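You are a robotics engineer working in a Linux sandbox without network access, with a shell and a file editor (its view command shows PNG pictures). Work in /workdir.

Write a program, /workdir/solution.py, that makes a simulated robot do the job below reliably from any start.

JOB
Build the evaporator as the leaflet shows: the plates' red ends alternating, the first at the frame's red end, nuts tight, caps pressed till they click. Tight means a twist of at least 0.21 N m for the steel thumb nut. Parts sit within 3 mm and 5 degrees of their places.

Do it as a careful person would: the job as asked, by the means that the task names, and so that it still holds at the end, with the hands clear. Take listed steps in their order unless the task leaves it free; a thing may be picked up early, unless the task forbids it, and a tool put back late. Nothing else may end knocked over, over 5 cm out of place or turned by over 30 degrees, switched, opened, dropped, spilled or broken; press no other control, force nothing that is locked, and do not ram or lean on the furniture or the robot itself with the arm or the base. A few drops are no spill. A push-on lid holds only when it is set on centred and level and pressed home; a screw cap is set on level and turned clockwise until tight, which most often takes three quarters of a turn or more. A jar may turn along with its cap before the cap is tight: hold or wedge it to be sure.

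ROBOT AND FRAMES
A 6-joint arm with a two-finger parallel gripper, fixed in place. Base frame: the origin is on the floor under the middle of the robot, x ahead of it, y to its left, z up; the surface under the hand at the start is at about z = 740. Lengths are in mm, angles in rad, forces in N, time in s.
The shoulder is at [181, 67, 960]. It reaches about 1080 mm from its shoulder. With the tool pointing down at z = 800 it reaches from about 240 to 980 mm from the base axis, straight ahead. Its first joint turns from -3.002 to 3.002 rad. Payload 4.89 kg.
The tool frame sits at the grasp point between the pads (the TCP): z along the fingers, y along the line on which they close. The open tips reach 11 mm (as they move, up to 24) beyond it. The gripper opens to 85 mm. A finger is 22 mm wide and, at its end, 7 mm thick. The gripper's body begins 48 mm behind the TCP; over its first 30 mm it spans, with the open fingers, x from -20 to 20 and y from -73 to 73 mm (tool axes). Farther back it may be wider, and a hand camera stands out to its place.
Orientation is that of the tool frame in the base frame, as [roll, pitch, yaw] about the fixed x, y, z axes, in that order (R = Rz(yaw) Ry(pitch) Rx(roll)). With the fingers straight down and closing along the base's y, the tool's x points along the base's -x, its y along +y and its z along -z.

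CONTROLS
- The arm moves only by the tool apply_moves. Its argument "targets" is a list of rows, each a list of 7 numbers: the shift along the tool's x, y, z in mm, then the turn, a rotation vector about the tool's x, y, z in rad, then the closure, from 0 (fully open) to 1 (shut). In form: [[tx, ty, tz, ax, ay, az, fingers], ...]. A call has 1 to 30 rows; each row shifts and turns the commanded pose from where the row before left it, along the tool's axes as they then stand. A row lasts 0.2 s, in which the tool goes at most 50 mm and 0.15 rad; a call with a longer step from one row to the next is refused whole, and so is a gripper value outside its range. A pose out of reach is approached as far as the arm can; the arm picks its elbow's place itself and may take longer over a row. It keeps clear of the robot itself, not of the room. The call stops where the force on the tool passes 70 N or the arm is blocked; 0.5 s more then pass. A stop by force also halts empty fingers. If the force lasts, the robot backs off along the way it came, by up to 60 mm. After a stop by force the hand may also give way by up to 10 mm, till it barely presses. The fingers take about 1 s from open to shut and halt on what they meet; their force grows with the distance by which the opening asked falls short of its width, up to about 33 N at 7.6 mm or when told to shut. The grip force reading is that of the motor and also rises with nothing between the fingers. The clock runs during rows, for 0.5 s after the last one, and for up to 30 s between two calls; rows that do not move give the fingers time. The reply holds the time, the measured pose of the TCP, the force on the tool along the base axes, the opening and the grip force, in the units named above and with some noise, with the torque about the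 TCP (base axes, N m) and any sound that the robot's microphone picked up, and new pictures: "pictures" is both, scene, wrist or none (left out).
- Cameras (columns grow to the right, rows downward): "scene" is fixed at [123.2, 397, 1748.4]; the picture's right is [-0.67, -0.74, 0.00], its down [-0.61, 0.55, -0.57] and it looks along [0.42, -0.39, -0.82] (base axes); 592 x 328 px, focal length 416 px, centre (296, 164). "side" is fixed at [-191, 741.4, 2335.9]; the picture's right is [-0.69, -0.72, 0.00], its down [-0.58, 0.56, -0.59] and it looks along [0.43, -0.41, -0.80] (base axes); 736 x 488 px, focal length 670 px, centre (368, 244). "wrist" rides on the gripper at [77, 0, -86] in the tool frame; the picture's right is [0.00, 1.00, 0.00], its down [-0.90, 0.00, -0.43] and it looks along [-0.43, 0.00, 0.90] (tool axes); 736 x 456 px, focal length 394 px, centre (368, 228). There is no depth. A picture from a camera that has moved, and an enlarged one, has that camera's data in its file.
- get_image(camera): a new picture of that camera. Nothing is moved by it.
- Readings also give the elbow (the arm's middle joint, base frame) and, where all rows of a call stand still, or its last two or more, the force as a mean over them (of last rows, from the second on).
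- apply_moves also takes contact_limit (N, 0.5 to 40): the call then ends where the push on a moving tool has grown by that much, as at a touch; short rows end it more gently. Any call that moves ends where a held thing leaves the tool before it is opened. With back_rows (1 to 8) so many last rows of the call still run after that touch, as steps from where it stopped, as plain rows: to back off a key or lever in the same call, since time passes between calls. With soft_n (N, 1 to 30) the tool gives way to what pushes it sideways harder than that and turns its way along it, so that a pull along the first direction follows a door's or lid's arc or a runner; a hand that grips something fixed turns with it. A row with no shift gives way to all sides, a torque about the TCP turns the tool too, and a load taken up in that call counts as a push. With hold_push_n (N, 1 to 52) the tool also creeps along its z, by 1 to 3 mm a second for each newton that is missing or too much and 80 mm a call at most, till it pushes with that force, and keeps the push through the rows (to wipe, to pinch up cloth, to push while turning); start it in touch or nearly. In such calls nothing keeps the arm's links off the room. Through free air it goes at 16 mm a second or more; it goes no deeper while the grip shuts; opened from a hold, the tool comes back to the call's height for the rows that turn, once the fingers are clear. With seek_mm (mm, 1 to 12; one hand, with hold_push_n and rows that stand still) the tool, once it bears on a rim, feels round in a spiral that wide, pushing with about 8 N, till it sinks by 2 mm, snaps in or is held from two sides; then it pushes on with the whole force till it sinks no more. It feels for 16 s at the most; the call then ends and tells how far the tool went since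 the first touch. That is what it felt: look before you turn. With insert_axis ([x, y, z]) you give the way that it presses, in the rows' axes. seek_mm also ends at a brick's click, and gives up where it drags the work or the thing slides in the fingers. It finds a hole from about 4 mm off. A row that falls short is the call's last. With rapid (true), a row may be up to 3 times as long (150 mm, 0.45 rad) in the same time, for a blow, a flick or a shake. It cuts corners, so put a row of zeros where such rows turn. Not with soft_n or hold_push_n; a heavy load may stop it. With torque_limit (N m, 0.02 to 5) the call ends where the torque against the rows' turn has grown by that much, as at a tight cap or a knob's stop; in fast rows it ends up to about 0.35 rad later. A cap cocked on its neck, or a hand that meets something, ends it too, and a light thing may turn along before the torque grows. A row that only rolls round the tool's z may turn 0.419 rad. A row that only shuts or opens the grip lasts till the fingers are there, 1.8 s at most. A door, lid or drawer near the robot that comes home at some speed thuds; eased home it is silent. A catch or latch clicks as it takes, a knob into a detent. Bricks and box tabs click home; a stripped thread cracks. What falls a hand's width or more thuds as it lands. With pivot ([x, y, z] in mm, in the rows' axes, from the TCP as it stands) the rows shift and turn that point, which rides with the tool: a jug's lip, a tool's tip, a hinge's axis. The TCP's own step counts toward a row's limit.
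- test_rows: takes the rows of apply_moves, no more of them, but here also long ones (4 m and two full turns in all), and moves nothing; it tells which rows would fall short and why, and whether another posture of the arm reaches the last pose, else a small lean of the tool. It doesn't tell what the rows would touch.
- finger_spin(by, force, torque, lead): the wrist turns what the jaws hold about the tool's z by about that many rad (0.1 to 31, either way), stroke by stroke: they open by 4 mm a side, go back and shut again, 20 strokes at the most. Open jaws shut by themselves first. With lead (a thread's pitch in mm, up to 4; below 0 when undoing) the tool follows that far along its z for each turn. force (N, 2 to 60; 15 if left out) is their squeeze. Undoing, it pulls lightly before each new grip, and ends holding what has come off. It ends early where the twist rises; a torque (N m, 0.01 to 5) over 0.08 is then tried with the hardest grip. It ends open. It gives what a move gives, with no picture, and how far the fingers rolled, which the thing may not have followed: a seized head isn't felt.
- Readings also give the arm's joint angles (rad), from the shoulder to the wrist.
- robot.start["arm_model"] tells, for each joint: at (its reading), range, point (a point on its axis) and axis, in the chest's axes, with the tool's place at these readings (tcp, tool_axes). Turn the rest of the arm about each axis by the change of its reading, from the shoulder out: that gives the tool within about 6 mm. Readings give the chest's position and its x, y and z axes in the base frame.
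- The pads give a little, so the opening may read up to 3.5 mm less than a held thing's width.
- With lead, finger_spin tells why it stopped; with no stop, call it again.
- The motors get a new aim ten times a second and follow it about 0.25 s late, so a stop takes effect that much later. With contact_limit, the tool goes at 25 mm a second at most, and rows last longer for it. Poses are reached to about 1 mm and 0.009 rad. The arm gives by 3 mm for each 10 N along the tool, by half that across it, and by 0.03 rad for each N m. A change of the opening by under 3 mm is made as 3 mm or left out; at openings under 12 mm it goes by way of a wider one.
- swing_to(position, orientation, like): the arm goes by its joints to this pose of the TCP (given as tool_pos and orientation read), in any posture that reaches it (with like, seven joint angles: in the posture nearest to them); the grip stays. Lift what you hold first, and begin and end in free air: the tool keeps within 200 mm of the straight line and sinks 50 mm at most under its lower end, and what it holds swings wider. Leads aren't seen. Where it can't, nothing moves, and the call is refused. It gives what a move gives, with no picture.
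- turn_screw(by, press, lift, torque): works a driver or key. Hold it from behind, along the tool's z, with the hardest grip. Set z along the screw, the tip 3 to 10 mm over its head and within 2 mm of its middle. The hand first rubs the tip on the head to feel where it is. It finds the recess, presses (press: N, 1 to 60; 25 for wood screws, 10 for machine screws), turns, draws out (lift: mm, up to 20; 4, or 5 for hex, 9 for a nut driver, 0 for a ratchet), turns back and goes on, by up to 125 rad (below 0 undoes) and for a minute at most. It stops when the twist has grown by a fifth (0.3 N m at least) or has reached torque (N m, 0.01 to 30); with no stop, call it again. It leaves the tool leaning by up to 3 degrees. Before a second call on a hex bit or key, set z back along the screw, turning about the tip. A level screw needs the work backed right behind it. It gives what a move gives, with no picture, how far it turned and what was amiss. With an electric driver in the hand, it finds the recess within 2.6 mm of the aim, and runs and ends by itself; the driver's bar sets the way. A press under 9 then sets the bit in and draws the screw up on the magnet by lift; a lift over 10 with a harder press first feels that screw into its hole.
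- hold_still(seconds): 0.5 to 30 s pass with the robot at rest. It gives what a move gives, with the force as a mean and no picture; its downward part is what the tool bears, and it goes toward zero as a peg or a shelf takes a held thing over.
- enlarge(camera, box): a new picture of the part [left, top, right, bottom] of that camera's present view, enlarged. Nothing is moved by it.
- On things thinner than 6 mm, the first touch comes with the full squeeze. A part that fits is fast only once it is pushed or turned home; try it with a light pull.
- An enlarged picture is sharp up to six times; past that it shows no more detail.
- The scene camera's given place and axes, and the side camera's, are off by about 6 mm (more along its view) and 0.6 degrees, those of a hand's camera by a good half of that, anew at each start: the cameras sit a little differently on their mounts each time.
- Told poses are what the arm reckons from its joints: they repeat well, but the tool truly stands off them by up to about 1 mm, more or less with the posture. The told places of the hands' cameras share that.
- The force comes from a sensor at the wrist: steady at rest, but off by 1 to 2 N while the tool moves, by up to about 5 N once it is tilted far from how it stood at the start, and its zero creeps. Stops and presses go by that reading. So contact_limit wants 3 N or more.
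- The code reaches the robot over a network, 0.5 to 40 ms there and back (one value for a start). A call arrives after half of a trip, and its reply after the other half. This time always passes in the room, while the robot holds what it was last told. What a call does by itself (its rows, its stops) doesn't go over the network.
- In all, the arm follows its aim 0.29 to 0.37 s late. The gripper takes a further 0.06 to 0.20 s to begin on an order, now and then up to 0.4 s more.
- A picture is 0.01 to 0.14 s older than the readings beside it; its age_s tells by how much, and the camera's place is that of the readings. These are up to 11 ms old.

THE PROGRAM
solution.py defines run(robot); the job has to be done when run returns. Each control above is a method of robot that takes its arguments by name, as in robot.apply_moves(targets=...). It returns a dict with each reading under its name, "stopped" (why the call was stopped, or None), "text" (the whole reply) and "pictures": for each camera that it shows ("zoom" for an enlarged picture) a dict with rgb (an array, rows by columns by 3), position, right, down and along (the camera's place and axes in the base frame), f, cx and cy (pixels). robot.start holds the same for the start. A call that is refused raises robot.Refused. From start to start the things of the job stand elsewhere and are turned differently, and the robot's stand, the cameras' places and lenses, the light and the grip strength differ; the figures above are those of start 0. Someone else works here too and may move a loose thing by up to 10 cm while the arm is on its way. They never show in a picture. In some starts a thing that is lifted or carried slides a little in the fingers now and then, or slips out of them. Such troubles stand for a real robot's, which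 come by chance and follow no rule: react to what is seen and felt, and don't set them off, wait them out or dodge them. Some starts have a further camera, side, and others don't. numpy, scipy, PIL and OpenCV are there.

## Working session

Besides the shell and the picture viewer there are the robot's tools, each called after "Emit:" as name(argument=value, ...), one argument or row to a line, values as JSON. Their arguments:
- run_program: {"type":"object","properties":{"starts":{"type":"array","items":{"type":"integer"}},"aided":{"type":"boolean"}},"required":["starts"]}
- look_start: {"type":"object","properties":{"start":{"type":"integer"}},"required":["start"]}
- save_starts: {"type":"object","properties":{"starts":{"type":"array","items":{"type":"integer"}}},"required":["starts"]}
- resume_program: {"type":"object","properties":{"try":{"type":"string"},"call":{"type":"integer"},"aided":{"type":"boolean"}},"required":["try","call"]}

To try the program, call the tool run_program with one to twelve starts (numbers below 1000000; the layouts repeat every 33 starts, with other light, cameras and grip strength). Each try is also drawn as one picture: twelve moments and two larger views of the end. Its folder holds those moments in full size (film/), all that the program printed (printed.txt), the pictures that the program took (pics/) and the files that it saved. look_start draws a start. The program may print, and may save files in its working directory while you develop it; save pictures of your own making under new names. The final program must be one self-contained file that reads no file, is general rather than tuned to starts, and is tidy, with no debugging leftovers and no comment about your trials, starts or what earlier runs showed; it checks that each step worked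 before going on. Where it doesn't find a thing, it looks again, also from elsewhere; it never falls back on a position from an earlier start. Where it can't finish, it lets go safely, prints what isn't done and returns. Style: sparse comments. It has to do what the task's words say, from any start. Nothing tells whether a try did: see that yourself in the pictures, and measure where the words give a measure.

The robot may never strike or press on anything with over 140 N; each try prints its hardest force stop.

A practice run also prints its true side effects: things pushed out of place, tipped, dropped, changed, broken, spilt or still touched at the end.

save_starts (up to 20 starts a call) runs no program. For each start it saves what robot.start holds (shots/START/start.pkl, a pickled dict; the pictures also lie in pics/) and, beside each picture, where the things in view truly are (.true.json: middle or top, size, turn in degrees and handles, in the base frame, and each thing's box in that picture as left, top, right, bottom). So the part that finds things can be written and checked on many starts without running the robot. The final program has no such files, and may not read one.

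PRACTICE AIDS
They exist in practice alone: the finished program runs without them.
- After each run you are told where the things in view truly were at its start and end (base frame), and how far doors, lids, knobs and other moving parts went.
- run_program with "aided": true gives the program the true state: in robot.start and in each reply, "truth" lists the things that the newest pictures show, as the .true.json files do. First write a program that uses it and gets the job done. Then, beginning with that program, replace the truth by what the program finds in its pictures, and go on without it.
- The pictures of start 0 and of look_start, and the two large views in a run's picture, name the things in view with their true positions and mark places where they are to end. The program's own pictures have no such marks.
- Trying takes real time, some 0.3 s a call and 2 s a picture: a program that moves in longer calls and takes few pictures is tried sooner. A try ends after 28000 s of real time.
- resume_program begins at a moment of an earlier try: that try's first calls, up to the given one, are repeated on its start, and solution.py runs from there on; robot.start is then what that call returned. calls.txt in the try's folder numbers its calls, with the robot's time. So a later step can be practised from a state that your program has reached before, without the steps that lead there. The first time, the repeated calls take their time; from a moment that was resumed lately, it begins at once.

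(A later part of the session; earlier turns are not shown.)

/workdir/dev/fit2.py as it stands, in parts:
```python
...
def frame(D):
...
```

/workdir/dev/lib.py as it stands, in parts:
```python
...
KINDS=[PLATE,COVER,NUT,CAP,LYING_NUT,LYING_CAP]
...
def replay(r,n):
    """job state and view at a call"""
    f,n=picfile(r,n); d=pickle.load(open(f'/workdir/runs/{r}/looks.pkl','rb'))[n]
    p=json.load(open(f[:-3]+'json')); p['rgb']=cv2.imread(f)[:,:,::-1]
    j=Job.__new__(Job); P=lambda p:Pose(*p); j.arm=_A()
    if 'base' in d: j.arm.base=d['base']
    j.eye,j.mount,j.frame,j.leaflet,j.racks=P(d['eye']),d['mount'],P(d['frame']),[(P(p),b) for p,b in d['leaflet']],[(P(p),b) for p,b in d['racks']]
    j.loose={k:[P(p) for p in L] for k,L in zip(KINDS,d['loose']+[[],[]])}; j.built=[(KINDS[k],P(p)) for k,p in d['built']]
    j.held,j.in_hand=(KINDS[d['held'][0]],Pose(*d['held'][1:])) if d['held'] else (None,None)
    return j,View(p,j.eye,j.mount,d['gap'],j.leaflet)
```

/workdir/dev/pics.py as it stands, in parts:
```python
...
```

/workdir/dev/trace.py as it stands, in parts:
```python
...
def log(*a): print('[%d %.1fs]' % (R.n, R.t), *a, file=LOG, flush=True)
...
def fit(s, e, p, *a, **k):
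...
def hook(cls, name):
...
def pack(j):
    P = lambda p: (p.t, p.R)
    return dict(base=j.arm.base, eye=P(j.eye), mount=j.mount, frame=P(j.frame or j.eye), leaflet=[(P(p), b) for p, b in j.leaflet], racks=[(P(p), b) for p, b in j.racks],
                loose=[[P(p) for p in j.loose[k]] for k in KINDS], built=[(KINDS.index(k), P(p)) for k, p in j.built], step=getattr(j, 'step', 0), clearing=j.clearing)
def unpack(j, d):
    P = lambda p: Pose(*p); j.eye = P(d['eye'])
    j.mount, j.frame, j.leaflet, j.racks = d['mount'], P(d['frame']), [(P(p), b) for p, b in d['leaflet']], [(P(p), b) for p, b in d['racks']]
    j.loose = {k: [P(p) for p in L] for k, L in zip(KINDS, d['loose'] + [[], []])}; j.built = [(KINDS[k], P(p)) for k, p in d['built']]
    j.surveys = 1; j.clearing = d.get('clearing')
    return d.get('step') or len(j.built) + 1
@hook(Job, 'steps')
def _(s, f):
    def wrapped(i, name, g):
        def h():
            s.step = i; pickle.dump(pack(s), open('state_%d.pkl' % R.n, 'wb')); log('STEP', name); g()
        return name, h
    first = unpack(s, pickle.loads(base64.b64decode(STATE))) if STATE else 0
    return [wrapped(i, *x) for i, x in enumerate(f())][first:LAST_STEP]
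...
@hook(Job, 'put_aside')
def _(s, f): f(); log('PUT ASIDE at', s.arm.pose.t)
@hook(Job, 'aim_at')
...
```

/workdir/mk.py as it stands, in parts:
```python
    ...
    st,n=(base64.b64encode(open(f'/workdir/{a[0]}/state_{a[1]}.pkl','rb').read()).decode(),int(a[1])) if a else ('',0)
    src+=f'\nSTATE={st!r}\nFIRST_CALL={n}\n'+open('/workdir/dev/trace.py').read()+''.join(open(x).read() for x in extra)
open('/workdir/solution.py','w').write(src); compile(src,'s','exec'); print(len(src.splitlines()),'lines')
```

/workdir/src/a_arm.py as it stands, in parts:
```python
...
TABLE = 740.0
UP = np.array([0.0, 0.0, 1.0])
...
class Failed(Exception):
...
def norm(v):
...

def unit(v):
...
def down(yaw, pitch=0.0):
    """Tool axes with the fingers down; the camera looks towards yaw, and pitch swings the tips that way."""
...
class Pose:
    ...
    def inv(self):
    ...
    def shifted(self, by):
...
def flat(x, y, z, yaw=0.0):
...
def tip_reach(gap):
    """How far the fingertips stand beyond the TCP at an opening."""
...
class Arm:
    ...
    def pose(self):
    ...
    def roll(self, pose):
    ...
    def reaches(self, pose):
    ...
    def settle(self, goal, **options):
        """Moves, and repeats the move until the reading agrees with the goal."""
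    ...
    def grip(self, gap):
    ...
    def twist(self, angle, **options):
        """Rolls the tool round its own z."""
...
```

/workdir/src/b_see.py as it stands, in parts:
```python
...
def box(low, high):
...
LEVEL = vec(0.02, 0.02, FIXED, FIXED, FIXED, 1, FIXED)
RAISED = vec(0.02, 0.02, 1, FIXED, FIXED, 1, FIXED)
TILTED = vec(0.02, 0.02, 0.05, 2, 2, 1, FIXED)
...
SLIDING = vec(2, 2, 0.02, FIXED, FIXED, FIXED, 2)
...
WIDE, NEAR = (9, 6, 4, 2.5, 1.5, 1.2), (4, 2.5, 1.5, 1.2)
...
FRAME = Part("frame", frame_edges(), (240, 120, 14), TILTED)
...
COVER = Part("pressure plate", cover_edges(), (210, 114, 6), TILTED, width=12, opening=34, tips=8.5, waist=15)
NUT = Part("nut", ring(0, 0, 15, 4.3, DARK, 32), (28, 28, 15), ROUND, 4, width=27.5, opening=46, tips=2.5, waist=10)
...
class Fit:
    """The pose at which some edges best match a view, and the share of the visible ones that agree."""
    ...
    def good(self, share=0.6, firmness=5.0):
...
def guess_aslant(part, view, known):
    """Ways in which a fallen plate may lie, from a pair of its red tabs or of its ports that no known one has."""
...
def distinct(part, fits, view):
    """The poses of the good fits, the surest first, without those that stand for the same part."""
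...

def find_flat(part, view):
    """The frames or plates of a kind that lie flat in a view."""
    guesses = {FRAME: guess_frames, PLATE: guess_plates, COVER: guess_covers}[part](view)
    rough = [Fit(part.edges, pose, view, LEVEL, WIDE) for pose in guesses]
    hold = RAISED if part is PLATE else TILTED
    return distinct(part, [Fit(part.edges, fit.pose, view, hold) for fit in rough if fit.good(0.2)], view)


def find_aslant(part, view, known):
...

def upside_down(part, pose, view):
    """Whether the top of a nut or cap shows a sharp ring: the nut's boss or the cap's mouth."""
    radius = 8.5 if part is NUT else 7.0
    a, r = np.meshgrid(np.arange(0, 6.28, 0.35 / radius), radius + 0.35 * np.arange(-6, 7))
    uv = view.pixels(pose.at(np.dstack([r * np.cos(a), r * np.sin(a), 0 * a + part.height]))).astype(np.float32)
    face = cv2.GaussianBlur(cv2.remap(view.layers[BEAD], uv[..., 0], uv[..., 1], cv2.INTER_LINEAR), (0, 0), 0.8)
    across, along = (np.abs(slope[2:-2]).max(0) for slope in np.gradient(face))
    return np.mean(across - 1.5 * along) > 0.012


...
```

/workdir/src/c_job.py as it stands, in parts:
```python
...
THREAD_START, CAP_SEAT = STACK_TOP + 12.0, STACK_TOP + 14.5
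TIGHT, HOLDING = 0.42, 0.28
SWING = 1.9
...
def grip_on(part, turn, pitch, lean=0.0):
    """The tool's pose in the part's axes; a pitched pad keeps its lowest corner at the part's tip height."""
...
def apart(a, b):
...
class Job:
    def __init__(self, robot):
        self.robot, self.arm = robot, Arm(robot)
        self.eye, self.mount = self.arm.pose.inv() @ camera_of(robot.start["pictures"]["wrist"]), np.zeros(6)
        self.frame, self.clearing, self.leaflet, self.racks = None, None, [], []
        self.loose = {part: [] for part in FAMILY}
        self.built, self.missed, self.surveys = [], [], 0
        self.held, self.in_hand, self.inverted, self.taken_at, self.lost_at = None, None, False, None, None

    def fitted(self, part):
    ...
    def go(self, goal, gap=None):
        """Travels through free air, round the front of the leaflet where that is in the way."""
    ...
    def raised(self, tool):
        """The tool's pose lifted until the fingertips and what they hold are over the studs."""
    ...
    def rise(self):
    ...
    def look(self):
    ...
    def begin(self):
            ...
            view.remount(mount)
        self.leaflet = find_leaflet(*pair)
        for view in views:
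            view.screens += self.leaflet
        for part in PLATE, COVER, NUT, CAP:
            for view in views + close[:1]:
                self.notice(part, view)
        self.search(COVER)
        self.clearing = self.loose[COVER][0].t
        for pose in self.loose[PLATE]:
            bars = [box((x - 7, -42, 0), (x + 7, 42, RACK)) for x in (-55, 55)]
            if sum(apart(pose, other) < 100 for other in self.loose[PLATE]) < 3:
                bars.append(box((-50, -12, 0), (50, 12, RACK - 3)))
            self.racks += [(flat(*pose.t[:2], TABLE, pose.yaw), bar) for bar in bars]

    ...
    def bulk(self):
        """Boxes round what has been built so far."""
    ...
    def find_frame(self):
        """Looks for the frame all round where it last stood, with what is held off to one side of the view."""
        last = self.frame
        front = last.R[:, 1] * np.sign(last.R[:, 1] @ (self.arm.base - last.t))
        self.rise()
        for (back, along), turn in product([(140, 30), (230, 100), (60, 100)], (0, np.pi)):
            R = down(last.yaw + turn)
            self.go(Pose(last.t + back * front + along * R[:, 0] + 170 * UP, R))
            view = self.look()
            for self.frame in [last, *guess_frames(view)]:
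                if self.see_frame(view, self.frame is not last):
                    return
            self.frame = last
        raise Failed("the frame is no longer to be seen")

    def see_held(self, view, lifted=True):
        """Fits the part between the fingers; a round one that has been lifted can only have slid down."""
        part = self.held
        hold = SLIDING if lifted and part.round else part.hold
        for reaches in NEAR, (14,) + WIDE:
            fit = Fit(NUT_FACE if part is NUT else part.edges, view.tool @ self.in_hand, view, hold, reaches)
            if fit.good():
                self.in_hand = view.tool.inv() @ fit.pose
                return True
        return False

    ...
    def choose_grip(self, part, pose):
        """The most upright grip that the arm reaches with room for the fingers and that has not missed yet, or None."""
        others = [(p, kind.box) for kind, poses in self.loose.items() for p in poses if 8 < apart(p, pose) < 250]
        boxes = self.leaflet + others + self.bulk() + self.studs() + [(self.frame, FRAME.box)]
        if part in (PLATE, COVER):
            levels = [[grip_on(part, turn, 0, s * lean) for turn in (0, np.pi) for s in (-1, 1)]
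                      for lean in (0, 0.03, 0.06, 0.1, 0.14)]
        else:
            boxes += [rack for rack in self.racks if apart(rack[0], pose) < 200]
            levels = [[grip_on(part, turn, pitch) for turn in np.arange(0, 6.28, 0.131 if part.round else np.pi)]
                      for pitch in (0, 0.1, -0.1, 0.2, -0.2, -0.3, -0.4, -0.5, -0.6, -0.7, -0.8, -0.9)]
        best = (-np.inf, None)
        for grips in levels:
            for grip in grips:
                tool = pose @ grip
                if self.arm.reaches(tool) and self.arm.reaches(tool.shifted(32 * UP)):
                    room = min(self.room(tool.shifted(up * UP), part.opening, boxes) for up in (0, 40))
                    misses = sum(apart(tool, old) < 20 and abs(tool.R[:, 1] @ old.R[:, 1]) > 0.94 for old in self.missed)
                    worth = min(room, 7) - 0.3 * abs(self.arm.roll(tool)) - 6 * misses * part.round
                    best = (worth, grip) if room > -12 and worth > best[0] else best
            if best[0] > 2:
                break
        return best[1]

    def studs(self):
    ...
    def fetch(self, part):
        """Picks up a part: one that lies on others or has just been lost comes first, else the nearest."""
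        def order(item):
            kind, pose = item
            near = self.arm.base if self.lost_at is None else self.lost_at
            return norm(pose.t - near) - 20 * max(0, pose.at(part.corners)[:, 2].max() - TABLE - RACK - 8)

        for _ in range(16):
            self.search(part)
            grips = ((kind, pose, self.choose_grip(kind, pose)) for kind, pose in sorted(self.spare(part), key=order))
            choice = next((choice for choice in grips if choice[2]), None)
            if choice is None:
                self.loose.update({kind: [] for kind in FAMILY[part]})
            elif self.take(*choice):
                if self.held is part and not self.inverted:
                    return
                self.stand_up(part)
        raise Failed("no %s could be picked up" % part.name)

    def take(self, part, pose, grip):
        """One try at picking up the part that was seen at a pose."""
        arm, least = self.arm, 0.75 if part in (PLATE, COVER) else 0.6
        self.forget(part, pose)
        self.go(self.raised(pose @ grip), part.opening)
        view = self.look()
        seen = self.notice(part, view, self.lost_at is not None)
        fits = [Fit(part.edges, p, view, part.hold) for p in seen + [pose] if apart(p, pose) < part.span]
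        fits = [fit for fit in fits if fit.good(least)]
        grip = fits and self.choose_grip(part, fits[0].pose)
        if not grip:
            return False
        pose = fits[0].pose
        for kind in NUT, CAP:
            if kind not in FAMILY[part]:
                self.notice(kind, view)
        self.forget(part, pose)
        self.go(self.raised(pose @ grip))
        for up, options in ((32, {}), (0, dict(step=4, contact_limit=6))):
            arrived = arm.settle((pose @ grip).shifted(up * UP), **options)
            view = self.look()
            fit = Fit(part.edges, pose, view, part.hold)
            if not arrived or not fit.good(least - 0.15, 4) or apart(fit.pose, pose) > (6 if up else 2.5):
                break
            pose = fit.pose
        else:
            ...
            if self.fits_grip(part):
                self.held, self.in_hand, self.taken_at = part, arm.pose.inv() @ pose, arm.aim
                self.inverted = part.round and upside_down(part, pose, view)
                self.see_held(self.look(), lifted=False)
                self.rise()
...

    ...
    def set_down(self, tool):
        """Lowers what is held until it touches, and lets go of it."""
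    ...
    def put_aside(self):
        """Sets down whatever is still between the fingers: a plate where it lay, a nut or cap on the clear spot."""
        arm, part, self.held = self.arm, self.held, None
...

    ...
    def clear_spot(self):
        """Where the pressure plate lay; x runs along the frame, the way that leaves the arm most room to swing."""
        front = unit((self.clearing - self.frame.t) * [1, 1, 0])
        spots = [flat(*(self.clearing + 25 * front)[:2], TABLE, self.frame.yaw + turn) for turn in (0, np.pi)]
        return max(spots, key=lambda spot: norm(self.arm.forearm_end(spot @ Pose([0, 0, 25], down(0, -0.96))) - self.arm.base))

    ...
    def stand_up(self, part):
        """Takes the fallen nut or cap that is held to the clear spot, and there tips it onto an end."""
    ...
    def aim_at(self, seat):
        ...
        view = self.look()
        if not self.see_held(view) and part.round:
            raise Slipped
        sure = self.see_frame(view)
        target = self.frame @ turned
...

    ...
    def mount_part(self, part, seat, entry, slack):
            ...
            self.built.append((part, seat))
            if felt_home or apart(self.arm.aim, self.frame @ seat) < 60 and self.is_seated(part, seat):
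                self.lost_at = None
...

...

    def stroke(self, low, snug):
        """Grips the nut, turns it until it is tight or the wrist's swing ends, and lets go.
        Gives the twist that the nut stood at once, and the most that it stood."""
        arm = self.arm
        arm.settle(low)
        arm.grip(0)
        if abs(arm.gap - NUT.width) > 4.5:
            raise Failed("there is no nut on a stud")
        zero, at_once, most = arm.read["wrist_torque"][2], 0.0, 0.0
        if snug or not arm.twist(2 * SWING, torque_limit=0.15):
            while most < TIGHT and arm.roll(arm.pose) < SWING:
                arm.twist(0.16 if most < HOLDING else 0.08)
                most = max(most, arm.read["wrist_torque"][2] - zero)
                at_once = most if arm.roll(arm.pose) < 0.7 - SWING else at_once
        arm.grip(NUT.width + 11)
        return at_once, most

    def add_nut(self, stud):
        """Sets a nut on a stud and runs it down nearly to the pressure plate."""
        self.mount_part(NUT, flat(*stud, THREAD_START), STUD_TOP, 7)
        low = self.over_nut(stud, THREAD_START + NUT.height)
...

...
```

View /workdir/m1.png

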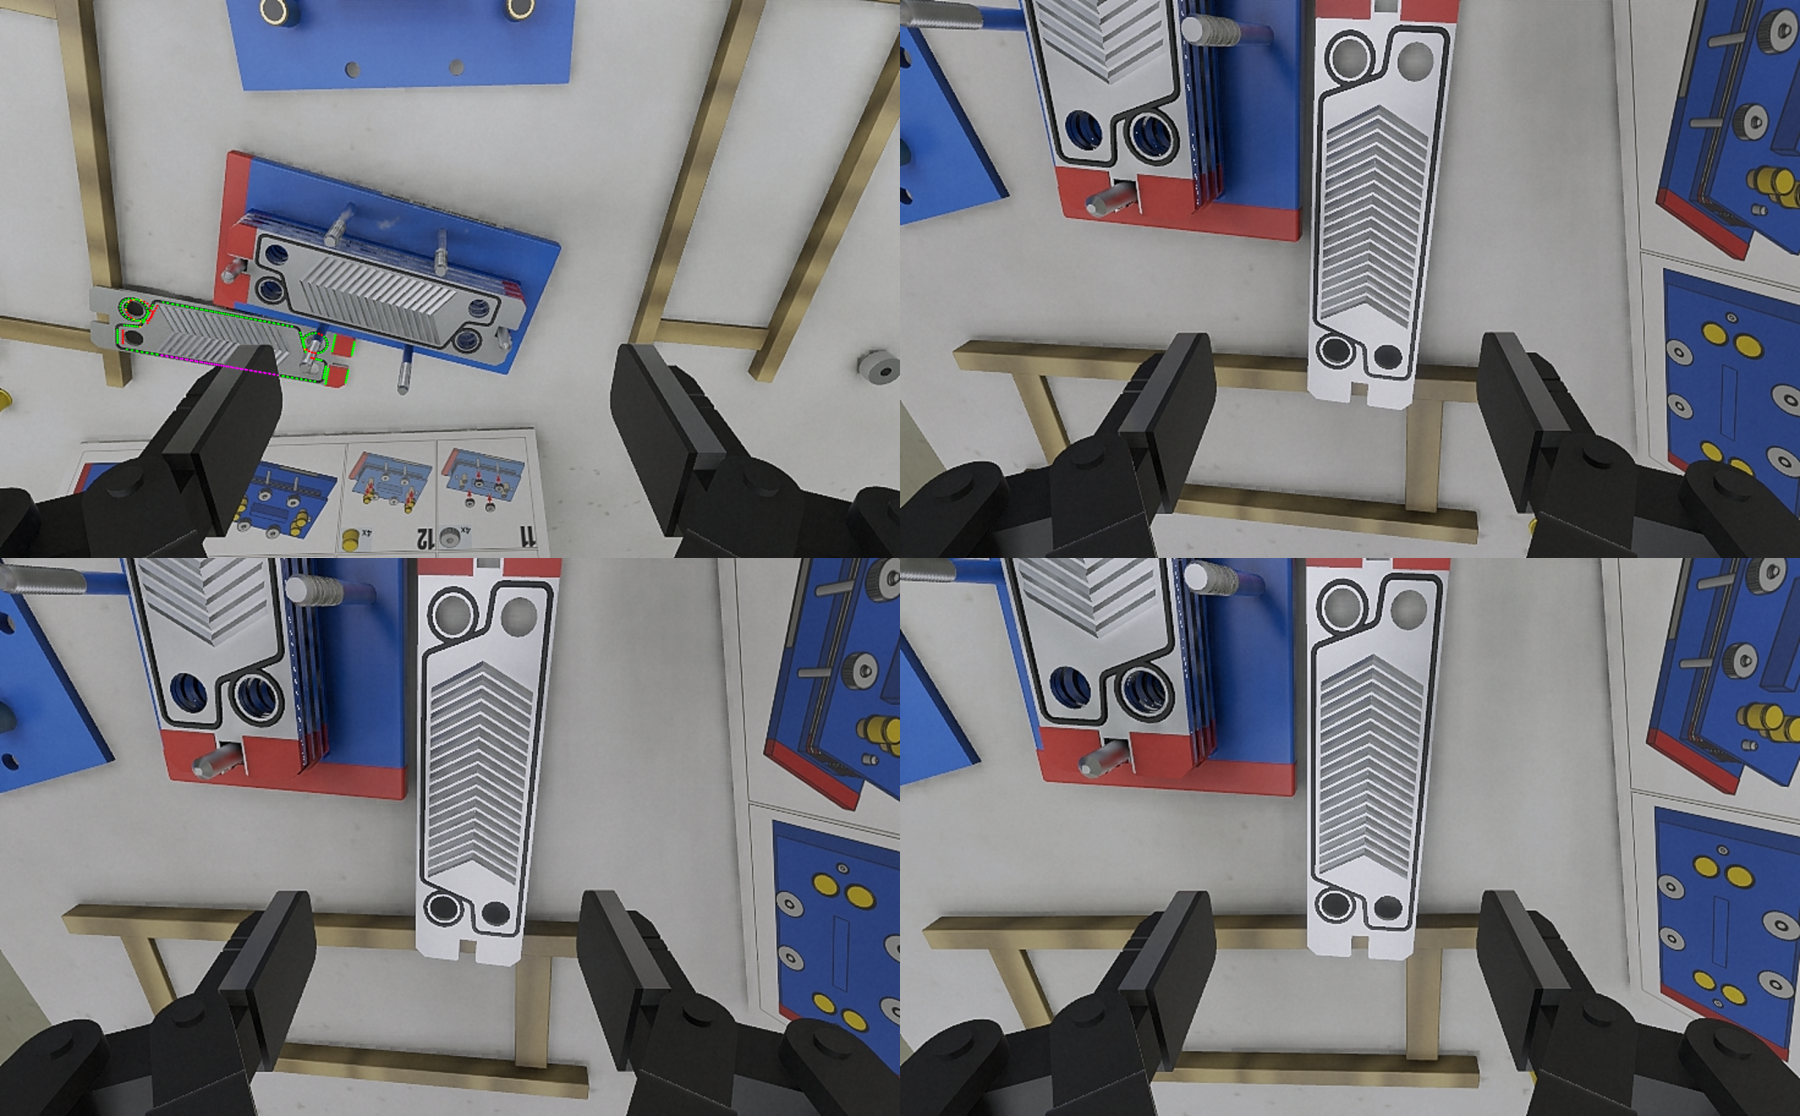

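```bash
cd /workdir && grep -H "held False" runs/0{18,19,20,21}*/log.txt | cut -c1-150; grep -h "held True" runs/021*/log.txt | awk '{print $6, $8, $10}' | sort -k3 -n | head -12; grep -h "left the tool" -B6 runs/018_start12/log.txt | cut -c1-170 | head -20
```

```text
runs/019_start3/log.txt:[76 103.8s]    held False share 1.00 n 10 firm 0 z 739.7 moved [0.0, 0.0, 0.0] [0. 0. 0.] gap 14.8
runs/019_start3/log.txt:[109 163.0s]    held False share 0.57 n 20 firm 7 z 739.4 moved [0.0, 0.0, 0.0] [0. 0. 0.] gap 28.1
runs/021_start5/log.txt:[787 1175.4s]    held False share 0.95 n 21 firm 4 z 740.1 moved [0.0, 0.0, 0.0] [0. 0. 0.] gap 21.2
runs/021_start5/log.txt:[790 1180.1s]    held False share 1.00 n 21 firm 4 z 850.8 moved [0.0, 0.0, 0.0] [0. 0. 0.] gap 21.2
runs/021_start5/log.txt:[845 1252.6s]    held False share 1.00 n 20 firm 4 z 740.2 moved [0.0, 0.0, 0.0] [0. 0. 0.] gap 20.8
runs/021_start5/log.txt:[848 1258.1s]    held False share 0.71 n 15 firm 1 z 848.7 moved [0.0, 0.0, 0.0] [0. 0. 0.] gap 20.8
runs/021_start5/log.txt:[871 1291.7s]    held False share 1.00 n 20 firm 4 z 740.2 moved [0.0, 0.0, 0.0] [0. 0. 0.] gap 20.8
runs/021_start5/log.txt:[874 1295.8s]    held False share 1.00 n 20 firm 4 z 850.1 moved [0.0, 0.0, 0.0] [0. 0. 0.] gap 20.8
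runs/021_start7/log.txt:[787 1162.3s]    held False share 1.00 n 22 firm 5 z 739.9 moved [0.0, 0.0, 0.0] [0. 0. 0.] gap 21.1
runs/021_start8/log.txt:[702 1101.6s]    held False share 1.00 n 22 firm 5 z 739.9 moved [0.0, 0.0, 0.0] [0. 0. 0.] gap 21.2
runs/021_start8/log.txt:[705 1106.2s]    held False share 0.95 n 21 firm 4 z 849.5 moved [0.0, 0.0, 0.0] [0. 0. 0.] gap 21.2
runs/021_start8/log.txt:[728 1138.7s]    held False share 1.00 n 22 firm 5 z 739.8 moved [0.0, 0.0, 0.0] [0. 0. 0.] gap 20.8
runs/021_start8/log.txt:[731 1142.8s]    held False share 1.00 n 21 firm 4 z 849.2 moved [0.0, 0.0, 0.0] [0. 0. 0.] gap 20.8
runs/021_start8/log.txt:[759 1180.3s]    held False share 1.00 n 22 firm 5 z 739.9 moved [0.0, 0.0, 0.0] [0. 0. 0.] gap 21.2
runs/021_start8/log.txt:[762 1184.4s]    held False share 0.95 n 21 firm 4 z 850.3 moved [0.0, 0.0, 0.0] [0. 0. 0.] gap 21.2
runs/021_start8/log.txt:[784 1216.5s]    held False share 1.00 n 22 firm 5 z 740.1 moved [0.0, 0.0, 0.0] [0. 0. 0.] gap 21.2
runs/021_start8/log.txt:[787 1220.5s]    held False share 1.00 n 22 firm 5 z 849.8 moved [0.0, 0.0, 0.0] [0. 0. 0.] gap 21.2
runs/021_start8/log.txt:[810 1252.9s]    held False share 1.00 n 22 firm 5 z 739.9 moved [0.0, 0.0, 0.0] [0. 0. 0.] gap 21.6
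runs/021_start8/log.txt:[813 1256.9s]    held False share 1.00 n 22 firm 5 z 848.9 moved [0.0, 0.0, 0.0] [0. 0. 0.] gap 21.6
runs/021_start8/log.txt:[833 1285.7s]    held False share 1.00 n 21 firm 4 z 740.0 moved [0.0, 0.0, 0.0] [0. 0. 0.] gap 20.8
runs/021_start8/log.txt:[836 1289.8s]    held False share 1.00 n 21 firm 4 z 850.7 moved [0.0, 0.0, 0.0] [0. 0. 0.] gap 20.8
runs/021_start8/log.txt:[860 1323.3s]    held False share 1.00 n 22 firm 5 z 739.8 moved [0.0, 0.0, 0.0] [0. 0. 0.] gap 21.6
runs/021_start8/log.txt:[863 1327.3s]    held False share 1.00 n 22 firm 5 z 850.3 moved [0.0, 0.0, 0.0] [0. 0. 0.] gap 21.6
runs/021_start8/log.txt:[884 1357.6s]    held False share 1.00 n 22 firm 5 z 739.8 moved [0.0, 0.0, 0.0] [0. 0. 0.] gap 21.2
runs/021_start8/log.txt:[887 1361.8s]    held False share 1.00 n 22 firm 5 z 850.2 moved [0.0, 0.0, 0.0] [0. 0. 0.] gap 21.2
0.89 24 5
1.00 23 5
1.00 23 5
1.00 23 5
1.00 23 5
1.00 23 5
1.00 24 6
1.00 24 6
1.00 24 6
1.00 24 6
1.00 24 6
1.00 24 6
[48 64.2s]    ! {'contact_limit': 5} [591.6, -583.5, 798.8] F [0.1, 0.1, -2.0] gap 12.0 stopped in row 17: the force on the tool changed by as much  {}
[48 64.2s]  placed: over by [-0.1 -0.9  2.6] F [ 0.1  0.1 -2. ]
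[50 67.4s] spot [ 462.5 -479.3  740. ] y-133.5 tilt0.0
[50 67.4s]  take nut [ 815.6 -143.3  740. ] y-0.0 tilt0.0
[62 82.0s]    held True share 1.00 n 35 firm 11 z 740.1 moved [-0.06, -0.49, -0.0] [ 0. -0. -0.] gap 27.5
[63 84.0s]  take -> True share 1.00 n 35 firm 11 z 740.1 gap 27.5 lean 0.00 roll 0.03
[77 110.3s]    ! {} [456.5, -485.4, 788.9] F [0.0, 1.4, 2.1] gap 0.0 stopped in row 5: the held thing left the tool; the commande {}
```

```bash
cd /workdir && rm -rf /tmp/src_v3 && cp -r src /tmp/src_v3 && python - <<'E'
import re
def sub(f,a,b):
    s=open(f).read(); assert s.count(a)==1,(f,a,s.count(a)); open(f,'w').write(s.replace(a,b))
B='src/b_see.py'; C='src/c_job.py'
s=open(B).read()
i=s.index('def find_flat'); k=s.index('def upside_down')
s=s[:i]+'''def find_plates(part, view, fallen=False, known=()):
    """The frames or plates of a kind in a view: flat ones, and where one has fallen also slanted ones."""
    guesses = {FRAME: guess_frames, PLATE: guess_plates, COVER: guess_covers}[part](view)
    rough = [Fit(part.edges, pose, view, LEVEL, WIDE) for pose in guesses]
    fits = [Fit(part.edges, fit.pose, view, RAISED if part is PLATE else TILTED) for fit in rough if fit.good(0.2)]
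    if fallen:
        sure = [*known, *(fit.pose for fit in fits if fit.good(0.88))]
        rough = [Fit(part.edges, pose, view, TILTED, WIDE[:3]) for pose in guess_aslant(part, view, sure)]
        best = sorted(rough, key=lambda fit: -fit.count)[:16]
        fits += [fit for fit in (Fit(part.edges, fit.pose, view, TILTED, WIDE[1:]) for fit in best) if fit.good(0.7)]
    return distinct(part, fits, view)


'''+s[k:]
open(B,'w').write(s)
s=open(C).read().replace('find_flat(','find_plates('); open(C,'w').write(s)
sub(C,'''        seen = find_plates(part, view)
        seen += find_aslant(part, view, seen + known) if fallen else []
        return [(part, pose) for pose in seen if not any(''','''        return [(part, pose) for pose in find_plates(part, view, fallen, known) if not any(''')
sub(C,"TIGHT, HOLDING = 0.42, 0.28","TIGHT, HOLDING = 0.42, 0.25")
sub(C,'''            if fit.good():
                self.in_hand''','''            if fit.good(0.6, 0.5 if hold is SLIDING else 3):
                self.in_hand''')
sub(C,'''        self.frame, self.clearing, self.leaflet, self.racks = None, None, [], []
''','''        self.frame, self.berths, self.leaflet, self.racks = None, {}, [], []
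''')
sub(C,'''        self.held, self.in_hand, self.inverted, self.taken_at, self.lost_at = None, None, False, None, None
''','''        self.held, self.in_hand, self.awry, self.lost_at = None, None, False, None
''')
sub(C,'''        self.clearing = self.loose[COVER][0].t
''','''        self.berths = {part: list(self.loose[part]) for part in (PLATE, COVER)}
''')
sub(C,'''        boxes = self.leaflet + others + self.bulk() + self.studs() + [(self.frame, FRAME.box)]
        if part in (PLATE, COVER):
            levels = [[grip_on(part, turn, 0, s * lean) for turn in (0, np.pi) for s in (-1, 1)]
                      for lean in (0, 0.03, 0.06, 0.1, 0.14)]
        else:
            boxes += [rack for rack in self.racks if apart(rack[0], pose) < 200]
''','''        boxes = self.leaflet + others + self.bulk() + self.studs() + [(self.frame, FRAME.box)]
        boxes += [rack for rack in self.racks if apart(rack[0], pose) < 200]
        if part in (PLATE, COVER):
            boxes.append((flat(*pose.t[:2], TABLE), box((-200, -200, -50), (200, 200, -5))))
            levels = [[grip_on(part, turn, 0, s * lean).shifted([way * slide, 0, 0])
                       for turn, s, way in product((0, np.pi), (-1, 1), (-1, 1))]
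                      for slide in range(0, 85 if part is PLATE else 1, 14) for lean in (0, 0.03, 0.06, 0.1, 0.14)]
        else:
''')
sub(C,'''                    worth = min(room, 7) - 0.3 * abs(self.arm.roll(tool)) - 6 * misses * part.round
''','''                    worth = min(room, 7) - 0.3 * abs(self.arm.roll(tool))
                    worth -= 6 * misses if part.round else 3 * misses + 0.5 * abs(grip.t[0]) ** 0.5
''')
sub(C,'''                if self.held is part and not self.inverted:
                    return
                self.stand_up(part)
''','''                if self.held is part and not self.awry:
                    return
                if part.round:
                    self.stand_up(part)
                else:
                    self.see_held(self.look())
                    self.put_aside()
''')
sub(C,'''        fits = [Fit(part.edges, p, view, part.hold) for p in seen + [pose] if apart(p, pose) < part.span]
        fits = [fit for fit in fits if fit.good(least)]
''','''        tries = [(p, NEAR) for p in seen + [pose] if apart(p, pose) < part.span] + [(pose, WIDE)]
        fits = [fit for fit in (Fit(part.edges, p, view, part.hold, reaches) for p, reaches in tries) if fit.good(least)]
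''')
sub(C,'''            arrived = arm.settle((pose @ grip).shifted(up * UP), **options)
''','''            tool = (pose @ grip).shifted(up * UP)
            arrived = arm.settle(tool, **options) or norm(arm.pose.t - tool.t) < 2.5
''')
sub(C,'''                self.held, self.in_hand, self.taken_at = part, arm.pose.inv() @ pose, arm.aim
                self.inverted = part.round and upside_down(part, pose, view)
''','''                self.held, self.in_hand = part, arm.pose.inv() @ pose
                self.awry = upside_down(part, pose, view) if part.round else abs(grip.t[0]) > 8
''')
sub(C,'''        """Sets down whatever is still between the fingers: a plate where it lay, a nut or cap on the clear spot."""''',
'''        """Sets down whatever is still between the fingers: a plate where one lay, a nut or cap on the clear spot."""''')
sub(C,'''        self.rise()
        upright = Pose([0, 0, 2 + tip_reach(arm.gap)], down(0))
        self.set_down(self.taken_at if part in (PLATE, COVER) else self.clear_spot() @ upright)
''','''        self.rise()
        if part in self.berths:
            spot = self.free_berth(part)
            self.set_down(spot @ self.in_hand.inv())
            self.loose[part].append(spot)
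        else:
            self.set_down(self.clear_spot() @ Pose([0, 0, 2 + tip_reach(arm.gap)], down(0)))
        self.lost_at = arm.aim.t

    def free_berth(self, part):
        def worth(spot):
            tool = spot @ self.in_hand.inv()
            free = all(apart(spot, other) > 45 for poses in self.loose.values() for other in poses)
            return free, self.arm.reaches(self.raised(tool)), -norm(tool.t - self.arm.base)

        return max((pose @ flat(0, 0, 0, turn) for pose in self.berths[part] for turn in (0, np.pi)), key=worth)
''')
sub(C,'''        front = unit((self.clearing - self.frame.t) * [1, 1, 0])
        spots = [flat(*(self.clearing + 25 * front)[:2], TABLE, self.frame.yaw + turn) for turn in (0, np.pi)]
''','''        middle = self.berths[COVER][0].t
        middle = middle + 25 * unit((middle - self.frame.t) * [1, 1, 0])
        spots = [flat(*middle[:2], TABLE, self.frame.yaw + turn) for turn in (0, np.pi)]
''')
sub(C,'''        if not self.see_held(view) and part.round:
            raise Slipped
''','''        if not self.see_held(view) and part.round or part is PLATE and abs(self.in_hand.inv().t[0]) > 13:
            raise Slipped
''')
sub(C,"seat) < 60 and self.is_seated","seat) < 100 and self.is_seated")
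s=open(C).read()
i=s.index('    def stroke('); k=s.index('    def add_nut')
s=s[:i]+'''    def stroke(self, low, snug):
        """Grips the nut, turns it until it is tight, the pads slip on it or the wrist's swing ends, and lets go.
        Gives the twist that the nut stood at once, and the most that it stood."""
        arm = self.arm
        arm.settle(low)
        zero, at_once, most, now = arm.read["wrist_torque"][2], 0.0, 0.0, 0.0
        arm.grip(0)
        if abs(arm.gap - NUT.width) > 4.5:
            raise Failed("there is no nut on a stud")
        if snug or not arm.twist(2 * SWING, torque_limit=0.15):
            while most < TIGHT and arm.roll(arm.pose) < SWING and (most < HOLDING or now > most - 0.13):
                early = arm.roll(arm.pose) < 0.75 - SWING
                arm.twist(0.08 if early or most > 0.28 else 0.16)
                now = arm.read["wrist_torque"][2] - zero
                most = max(most, now)
                at_once = most if early else at_once
        arm.grip(NUT.width + 11)
        return at_once, most

'''+s[k:]
open(C,'w').write(s)

T='dev/trace.py'
sub(T,"clearing=j.clearing)","berths=[[P(p) for p in j.berths.get(k, [])] for k in KINDS[:2]])")
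sub(T,"j.clearing = d.get('clearing')","j.berths = {k: [P(p) for p in L] for k, L in zip(KINDS, d['berths'])} if 'berths' in d else {PLATE: [], COVER: [Pose(d['clearing'])]}")
sub(T,"def _(s, f): f(); log('PUT ASIDE at', s.arm.pose.t)","def _(s, f):\n    f(); log('PUT ASIDE at', s.arm.pose.t)\n    if s.arm.gap > 20: BRIEF.append('aside@%d' % R.n)")
sub('dev/lib.py',"    j.held,j.in_hand=","    j.missed=[]; j.berths={k:[P(p) for p in L] for k,L in zip(KINDS,d.get('berths',[]))}\n    j.held,j.in_hand=")
E
grep -n "taken_at\|inverted\|clearing\|find_flat\|find_aslant" src/*.py
cat > dev/x3.py <<'E'

# plates and cover are let go at a random moment of their carry
LAST_STEP = 10
DROP = dict(armed=False, rng=None)
@hook(Job, 'mount_part')
def _(s, f, part, *a):
    DROP['rng'] = DROP['rng'] or np.random.default_rng(int(abs(s.frame.t[0]) * 100))
    DROP['armed'] = True; f()
@hook(Job, 'aim_at')
def _(s, f, *a):
    DROP['now'], DROP['armed'] = DROP['armed'], False
    return f()
_rows = Arm.rows
def rows(s, rows, **o):
    if DROP.get('now'):
        DROP['now'] = False
        n = len(rows); k = int(DROP['rng'].uniform(0.1, 1) * min(n, 29))
        r = [list(x) for x in rows[:k + 2]]
        for x in r[k:]: x[6] = 0.1
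        _rows(s, r); log('DROPPED row', k, 'of', n, s.pose.t); BRIEF.append('|drop@%d' % R.n)
        s.grip(0); s.aim = s.pose
        return False
    return _rows(s, rows, **o)
Arm.rows = rows
E
python mk.py dev/x3.py
```

```text
1482 lines
```

Emit:
run_program(
  starts=[10,13,14,15],
)

```text
start 10: the program ran to its end; ended at 706 s after 512 calls; force stops 0; side effects: none; picture: runs/022_start10/film.png
truly, at the start (base frame, mm): evaporator frame middle [600.0, -440.0, 780.0], turned -133.0 degrees; channel plate middle [639.0, -125.0, 756.0], turned -124.0 degrees; channel plate middle [239.0, -492.0, 756.0], turned -135.0 degrees; channel plate middle [706.0, -173.0, 756.0], turned -125.0 degrees; channel plate middle [299.0, -550.0, 756.0], turned -136.0 degrees; channel plate middle [773.0, -222.0, 756.0], turned -124.0 degrees; channel plate middle [358.0, -608.0, 756.0], turned -135.0 degrees; channel plate middle [840.0, -271.0, 756.0], turned -125.0 degrees; channel plate middle [418.0, -665.0, 756.0], turned -136.0 degrees; blue pressure plate middle [448.0, -263.0, 756.0], turned -135.0 degrees; steel thumb nut middle [715.0, 7.0, 748.0], turned -151.0 degrees; steel thumb nut middle [810.0, 26.0, 748.0], turned 119.0 degrees; steel thumb nut middle [892.0, -29.0, 748.0], turned -172.0 degrees; steel thumb nut middle [1006.0, -123.0, 748.0], turned 107.0 degrees; yellow port cap middle [233.0, -694.0, 749.0], turned -144.0 degrees; yellow port cap middle [123.0, -572.0, 749.0], turned 52.0 degrees
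truly, at the end (base frame, mm): evaporator frame middle [600.0, -440.0, 780.0], turned -133.0 degrees; channel plate middle [601.0, -440.0, 770.0], turned 47.0 degrees; channel plate middle [600.0, -440.0, 766.0], turned -133.0 degrees; channel plate middle [600.0, -440.0, 778.0], turned 46.0 degrees; channel plate middle [601.0, -440.0, 774.0], turned -134.0 degrees; channel plate middle [600.0, -440.0, 786.0], turned 47.0 degrees; channel plate middle [601.0, -439.0, 782.0], turned -134.0 degrees; channel plate middle [601.0, -440.0, 794.0], turned 47.0 degrees; channel plate middle [601.0, -440.0, 790.0], turned -133.0 degrees; blue pressure plate middle [601.0, -440.0, 812.0], turned -133.0 degrees; steel thumb nut middle [715.0, 7.0, 748.0], turned -151.0 degrees; steel thumb nut middle [810.0, 26.0, 748.0], turned 119.0 degrees; steel thumb nut middle [892.0, -29.0, 748.0], turned -172.0 degrees; steel thumb nut middle [1006.0, -123.0, 748.0], turned 107.0 degrees; yellow port cap middle [233.0, -694.0, 749.0], turned -144.0 degrees; yellow port cap middle [123.0, -572.0, 749.0], turned 52.0 degrees
The evaporator is built.
512 |drop@42 slip chann@43 seated False@53 search chann@53+2 aside@75 |drop@113 slip chann@114 search chann@117+2 |drop@154 slip chann@155 seated False@165 search chann@165+2 |drop@198 slip chann@199 search chann@202+2 aside@230 |drop@263 slip chann@264 search chann@267+2 |drop@306 slip chann@307 search chann@310+2 aside@335 |drop@366 slip chann@367 seated False@377 search chann@377+2 aside@405 |drop@443 slip chann@444 search chann@447+2 |drop@483 slip press@484 search press@487+2

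start 13: the program ran to its end; ended at 355 s after 241 calls; force stops 0; side effects: none; picture: runs/022_start13/film.png
truly, at the start (base frame, mm): evaporator frame middle [560.0, -392.0, 780.0], turned -135.0 degrees; channel plate middle [611.0, -97.0, 756.0], turned -134.0 degrees; channel plate middle [191.0, -444.0, 756.0], turned -133.0 degrees; channel plate middle [669.0, -156.0, 756.0], turned -135.0 degrees; channel plate middle [253.0, -499.0, 756.0], turned -134.0 degrees; channel plate middle [728.0, -216.0, 756.0], turned -134.0 degrees; channel plate middle [315.0, -554.0, 756.0], turned -133.0 degrees; channel plate middle [786.0, -275.0, 756.0], turned -135.0 degrees; channel plate middle [377.0, -609.0, 756.0], turned -134.0 degrees; blue pressure plate middle [407.0, -298.0, 756.0], turned -138.0 degrees; steel thumb nut middle [697.0, 39.0, 748.0], turned -9.0 degrees; steel thumb nut middle [728.0, -11.0, 748.0], turned -44.0 degrees; steel thumb nut middle [871.0, -158.0, 748.0], turned -118.0 degrees; steel thumb nut middle [899.0, -347.0, 748.0], turned 45.0 degrees; yellow port cap middle [140.0, -605.0, 749.0], turned 85.0 degrees; yellow port cap middle [273.0, -745.0, 749.0], turned -29.0 degrees
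truly, at the end (base frame, mm): evaporator frame middle [561.0, -393.0, 780.0], turned -134.0 degrees; channel plate middle [611.0, -97.0, 756.0], turned -134.0 degrees; channel plate middle [562.0, -393.0, 766.0], turned -134.0 degrees; channel plate middle [669.0, -156.0, 756.0], turned -135.0 degrees; channel plate middle [471.0, -422.0, 765.0], turned 9.0 degrees; channel plate middle [728.0, -216.0, 756.0], turned -134.0 degrees; channel plate middle [315.0, -554.0, 756.0], turned -133.0 degrees; channel plate middle [786.0, -275.0, 756.0], turned -135.0 degrees; channel plate middle [377.0, -609.0, 756.0], turned -134.0 degrees; blue pressure plate middle [407.0, -298.0, 756.0], turned -138.0 degrees; steel thumb nut middle [697.0, 39.0, 748.0], turned -9.0 degrees; steel thumb nut middle [728.0, -11.0, 748.0], turned -44.0 degrees; steel thumb nut middle [871.0, -158.0, 748.0], turned -118.0 degrees; steel thumb nut middle [899.0, -347.0, 748.0], turned 45.0 degrees; yellow port cap middle [140.0, -605.0, 749.0], turned 85.0 degrees; yellow port cap middle [273.0, -745.0, 749.0], turned -29.0 degrees
Stopped: the arm did not get through: stopped in row 5: the held thing left the tool; the commanded pose is now the measured one. Not done: plate 2, plate 3, plate 4, plate 5, plate 6, plate 7, plate 8, the pressure plate.
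241 |drop@45 slip chann@46 seated False@56 search chann@56+2 miss chann@69 search chann@69+2 aside@92 |drop@128 slip chann@129 seated False@139 search chann@139+2 slip chann@153 seated False@163 search chann@163+2 slip chann@177 seated False@187 search chann@187+2 slip chann@199 search chann@202+13

start 14: the program ran to its end; ended at 216 s after 146 calls; force stops 0; side effects: none; picture: runs/022_start14/film.png
truly, at the start (base frame, mm): evaporator frame middle [446.0, -520.0, 780.0], turned -147.0 degrees; channel plate middle [484.0, -201.0, 756.0], turned -135.0 degrees; channel plate middle [97.0, -527.0, 756.0], turned -136.0 degrees; channel plate middle [542.0, -261.0, 756.0], turned -136.0 degrees; channel plate middle [156.0, -586.0, 756.0], turned -137.0 degrees; channel plate middle [599.0, -322.0, 756.0], turned -135.0 degrees; channel plate middle [214.0, -645.0, 756.0], turned -136.0 degrees; channel plate middle [656.0, -382.0, 756.0], turned -136.0 degrees; channel plate middle [273.0, -704.0, 756.0], turned -137.0 degrees; blue pressure plate middle [304.0, -400.0, 756.0], turned -118.0 degrees; steel thumb nut middle [605.0, -44.0, 748.0], turned -158.0 degrees; steel thumb nut middle [730.0, -236.0, 748.0], turned -6.0 degrees; steel thumb nut middle [688.0, -148.0, 748.0], turned 180.0 degrees; steel thumb nut middle [810.0, -123.0, 748.0], turned -11.0 degrees; yellow port cap middle [96.0, -733.0, 749.0], turned -71.0 degrees; yellow port cap middle [106.0, -828.0, 749.0], turned -115.0 degrees
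truly, at the end (base frame, mm): evaporator frame middle [446.0, -520.0, 780.0], turned -147.0 degrees; channel plate middle [470.0, -487.0, 766.0], turned -126.0 degrees; channel plate middle [97.0, -527.0, 756.0], turned -136.0 degrees; channel plate middle [542.0, -261.0, 756.0], turned -136.0 degrees; channel plate middle [156.0, -586.0, 756.0], turned -137.0 degrees; channel plate middle [483.0, -200.0, 756.0], turned -135.0 degrees; channel plate middle [214.0, -645.0, 756.0], turned -136.0 degrees; channel plate middle [656.0, -382.0, 756.0], turned -136.0 degrees; channel plate middle [273.0, -704.0, 756.0], turned -137.0 degrees; blue pressure plate middle [304.0, -400.0, 756.0], turned -118.0 degrees; steel thumb nut middle [605.0, -44.0, 748.0], turned -158.0 degrees; steel thumb nut middle [730.0, -236.0, 748.0], turned -6.0 degrees; steel thumb nut middle [688.0, -148.0, 748.0], turned 180.0 degrees; steel thumb nut middle [810.0, -123.0, 748.0], turned -11.0 degrees; yellow port cap middle [96.0, -733.0, 749.0], turned -71.0 degrees; yellow port cap middle [106.0, -828.0, 749.0], turned -115.0 degrees
Stopped: the channel plate does not go onto its place. Not done: plate 1, plate 2, plate 3, plate 4, plate 5, plate 6, plate 7, plate 8, the pressure plate.
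146 |drop@43 slip chann@44 seated False@54 search chann@54+27 aside@143

start 15: the program ran to its end; ended at 212 s after 147 calls; force stops 0; side effects: none; picture: runs/022_start15/film.png
truly, at the start (base frame, mm): evaporator frame middle [566.0, -420.0, 780.0], turned -134.0 degrees; channel plate middle [661.0, -82.0, 756.0], turned -144.0 degrees; channel plate middle [266.0, -481.0, 756.0], turned -146.0 degrees; channel plate middle [707.0, -151.0, 756.0], turned -145.0 degrees; channel plate middle [313.0, -549.0, 756.0], turned -147.0 degrees; channel plate middle [754.0, -219.0, 756.0], turned -144.0 degrees; channel plate middle [360.0, -618.0, 756.0], turned -146.0 degrees; channel plate middle [801.0, -288.0, 756.0], turned -145.0 degrees; channel plate middle [407.0, -686.0, 756.0], turned -147.0 degrees; blue pressure plate middle [455.0, -326.0, 756.0], turned -138.0 degrees; steel thumb nut middle [939.0, -39.0, 748.0], turned -22.0 degrees; steel thumb nut middle [848.0, -19.0, 748.0], turned -137.0 degrees; steel thumb nut middle [886.0, -59.0, 748.0], turned -56.0 degrees; steel thumb nut middle [923.0, -403.0, 748.0], turned -135.0 degrees; yellow port cap middle [92.0, -633.0, 749.0], turned 151.0 degrees; yellow port cap middle [214.0, -738.0, 749.0], turned 131.0 degrees
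truly, at the end (base frame, mm): evaporator frame middle [566.0, -420.0, 780.0], turned -134.0 degrees; channel plate middle [661.0, -82.0, 756.0], turned -144.0 degrees; channel plate middle [546.0, -408.0, 787.0], turned -134.0 degrees; channel plate middle [707.0, -151.0, 756.0], turned -145.0 degrees; channel plate middle [313.0, -549.0, 756.0], turned -147.0 degrees; channel plate middle [754.0, -219.0, 756.0], turned -144.0 degrees; channel plate middle [360.0, -618.0, 756.0], turned -146.0 degrees; channel plate middle [266.0, -481.0, 756.0], turned 33.0 degrees; channel plate middle [407.0, -686.0, 756.0], turned -147.0 degrees; blue pressure plate middle [455.0, -326.0, 756.0], turned -138.0 degrees; steel thumb nut middle [939.0, -39.0, 748.0], turned -22.0 degrees; steel thumb nut middle [848.0, -19.0, 748.0], turned -137.0 degrees; steel thumb nut middle [886.0, -59.0, 748.0], turned -56.0 degrees; steel thumb nut middle [923.0, -403.0, 748.0], turned -135.0 degrees; yellow port cap middle [92.0, -633.0, 749.0], turned 151.0 degrees; yellow port cap middle [214.0, -738.0, 749.0], turned 131.0 degrees
Stopped: the channel plate does not go onto its place. Not done: plate 1, plate 2, plate 3, plate 4, plate 5, plate 6, plate 7, plate 8, the pressure plate.
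147 |drop@42 slip chann@43 seated False@53 search chann@53+27 aside@144
```

```bash
cd /workdir && python dev/pics.py 022_start13:133,139,147,201,205,239 022_start14:48,50,54 022_start15:47,49,53; sed -n '/^\[128 /,$p' runs/022_start13/log.txt | grep -v "frame True" | cut -c1-200 | head -40
```

```text
[128 197.5s] DROPPED row 19 of 23 [ 548.5 -398.9  869.2]
[129 199.6s] SLIPPED channel plate gap 0.0 [ 548.4 -399.2  869.2]
[132 203.1s] PUT ASIDE at [ 548.2 -398.9  874. ]
[139 214.5s]  seated False share 0.25 n 46 firm 11 z 766.5 [-2.3  0.6 -1.5] r[ 2.4 -0.7 -0.2]
[141 217.7s] SEARCHED channel plate 2 [('channel plate', '[ 316.2 -553.7  753.8] y-132.6 tilt0.0'), ('channel plate', '[ 378.5 -608.3  753.9] y-133.3 tilt0.0'), ('channel plate', '[ 669.6 -155.3  754.
[141 217.7s]  take channel plate [ 535.2 -404.9  772.2] y25.8 tilt7.9
[152 231.9s]    held True share 0.94 n 115 firm 23 z 771.2 moved [-0.2, 0.04, 0.66] [-0.2  0.  -0. ] gap 56.0
[153 233.3s]    ! {} [586.8, -385.2, 863.4] F [0.6, 0.5, -1.5] gap 18.5 stopped in row 4: the held thing left the tool; the commande {}
[153 233.3s] SLIPPED channel plate gap 18.5 [ 586.8 -385.2  863.4]
[156 236.6s] PUT ASIDE at [ 586.9 -385.3  872.7]
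[163 247.8s]  seated False share 0.25 n 46 firm 13 z 770.4 [-1.1  0.4  2.4] r[ 6.8 -1.4  0.3]
[165 251.0s] SEARCHED channel plate 2 [('channel plate', '[ 316.2 -553.7  753.8] y-132.6 tilt0.0'), ('channel plate', '[ 378.5 -608.3  753.9] y-133.3 tilt0.0'), ('channel plate', '[ 669.7 -155.3  754.
[165 251.0s]  take channel plate [ 535.  -405.6  772.2] y25.9 tilt10.8
[176 265.2s]    held True share 0.96 n 107 firm 16 z 771.1 moved [-0.44, 0.83, 0.64] [ 0.1 -0.4  0.5] gap 56.0
[177 267.1s]    ! {} [544.6, -396.7, 876.8] F [0.1, 1.1, -0.3] gap 4.4 stopped in row 5: the held thing left the tool; the commande {}
[177 267.1s] SLIPPED channel plate gap 4.4 [ 544.6 -396.7  876.8]
[180 270.5s] PUT ASIDE at [ 544.7 -396.7  876.7]
[187 281.4s]  seated False share 0.25 n 47 firm 12 z 771.1 [-0.7  0.3  3.1] r[ 6.7 -1.8  0.1]
[189 284.6s] SEARCHED channel plate 2 [('channel plate', '[ 316.2 -553.7  753.8] y-132.6 tilt0.0'), ('channel plate', '[ 378.5 -608.3  753.9] y-133.3 tilt0.0'), ('channel plate', '[ 727.8 -214.3  754.
[189 284.6s]  take channel plate [ 538.1 -403.6  774. ] y25.9 tilt10.0
[198 296.1s]    held True share 0.97 n 64 firm 14 z 773.2 moved [0.07, 0.23, 0.38] [-0.1 -0.4 -0. ] gap 56.0
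[199 297.3s]    ! {} [462.2, -441.1, 846.9] F [-0.5, 0.3, -0.8] gap 16.8 stopped in row 3: the held thing left the tool; the commande {}
[199 297.3s] SLIPPED channel plate gap 16.8 [ 462.2 -441.1  846.9]
[202 301.0s] PUT ASIDE at [ 462.  -441.1  873.7]
[215 323.9s] SEARCHED channel plate 13 [('channel plate', '[ 317.  -553.9  754.1] y-132.7 tilt0.0'), ('channel plate', '[ 379.4 -608.9  753.9] y-133.4 tilt0.0'), ('channel plate', '[ 786.8 -273.2  754
[215 323.9s]  take channel plate [ 538.5 -403.3  773.8] y25.8 tilt9.9
[233 345.3s]    held True share 0.97 n 64 firm 14 z 773.3 moved [-0.2, 0.06, 0.2] [-0.1  0.1 -0. ] gap 56.0
[234 347.1s]  take -> True share 0.97 n 64 firm 14 z 773.3 gap 56.0 lean 0.03 roll -1.51
[235 347.1s]    held True share 0.71 n 59 firm 7 z 835.0 moved [-1.86, -0.5, -20.26] [-0.4 12.5  0.2] gap 56.0
[238 350.6s]    ! {} [420.7, -427.9, 873.3] F [-0.4, 0.0, -1.0] gap 21.6 stopped in row 5: the held thing left the tool; the commande {}
[241 354.6s] END
```

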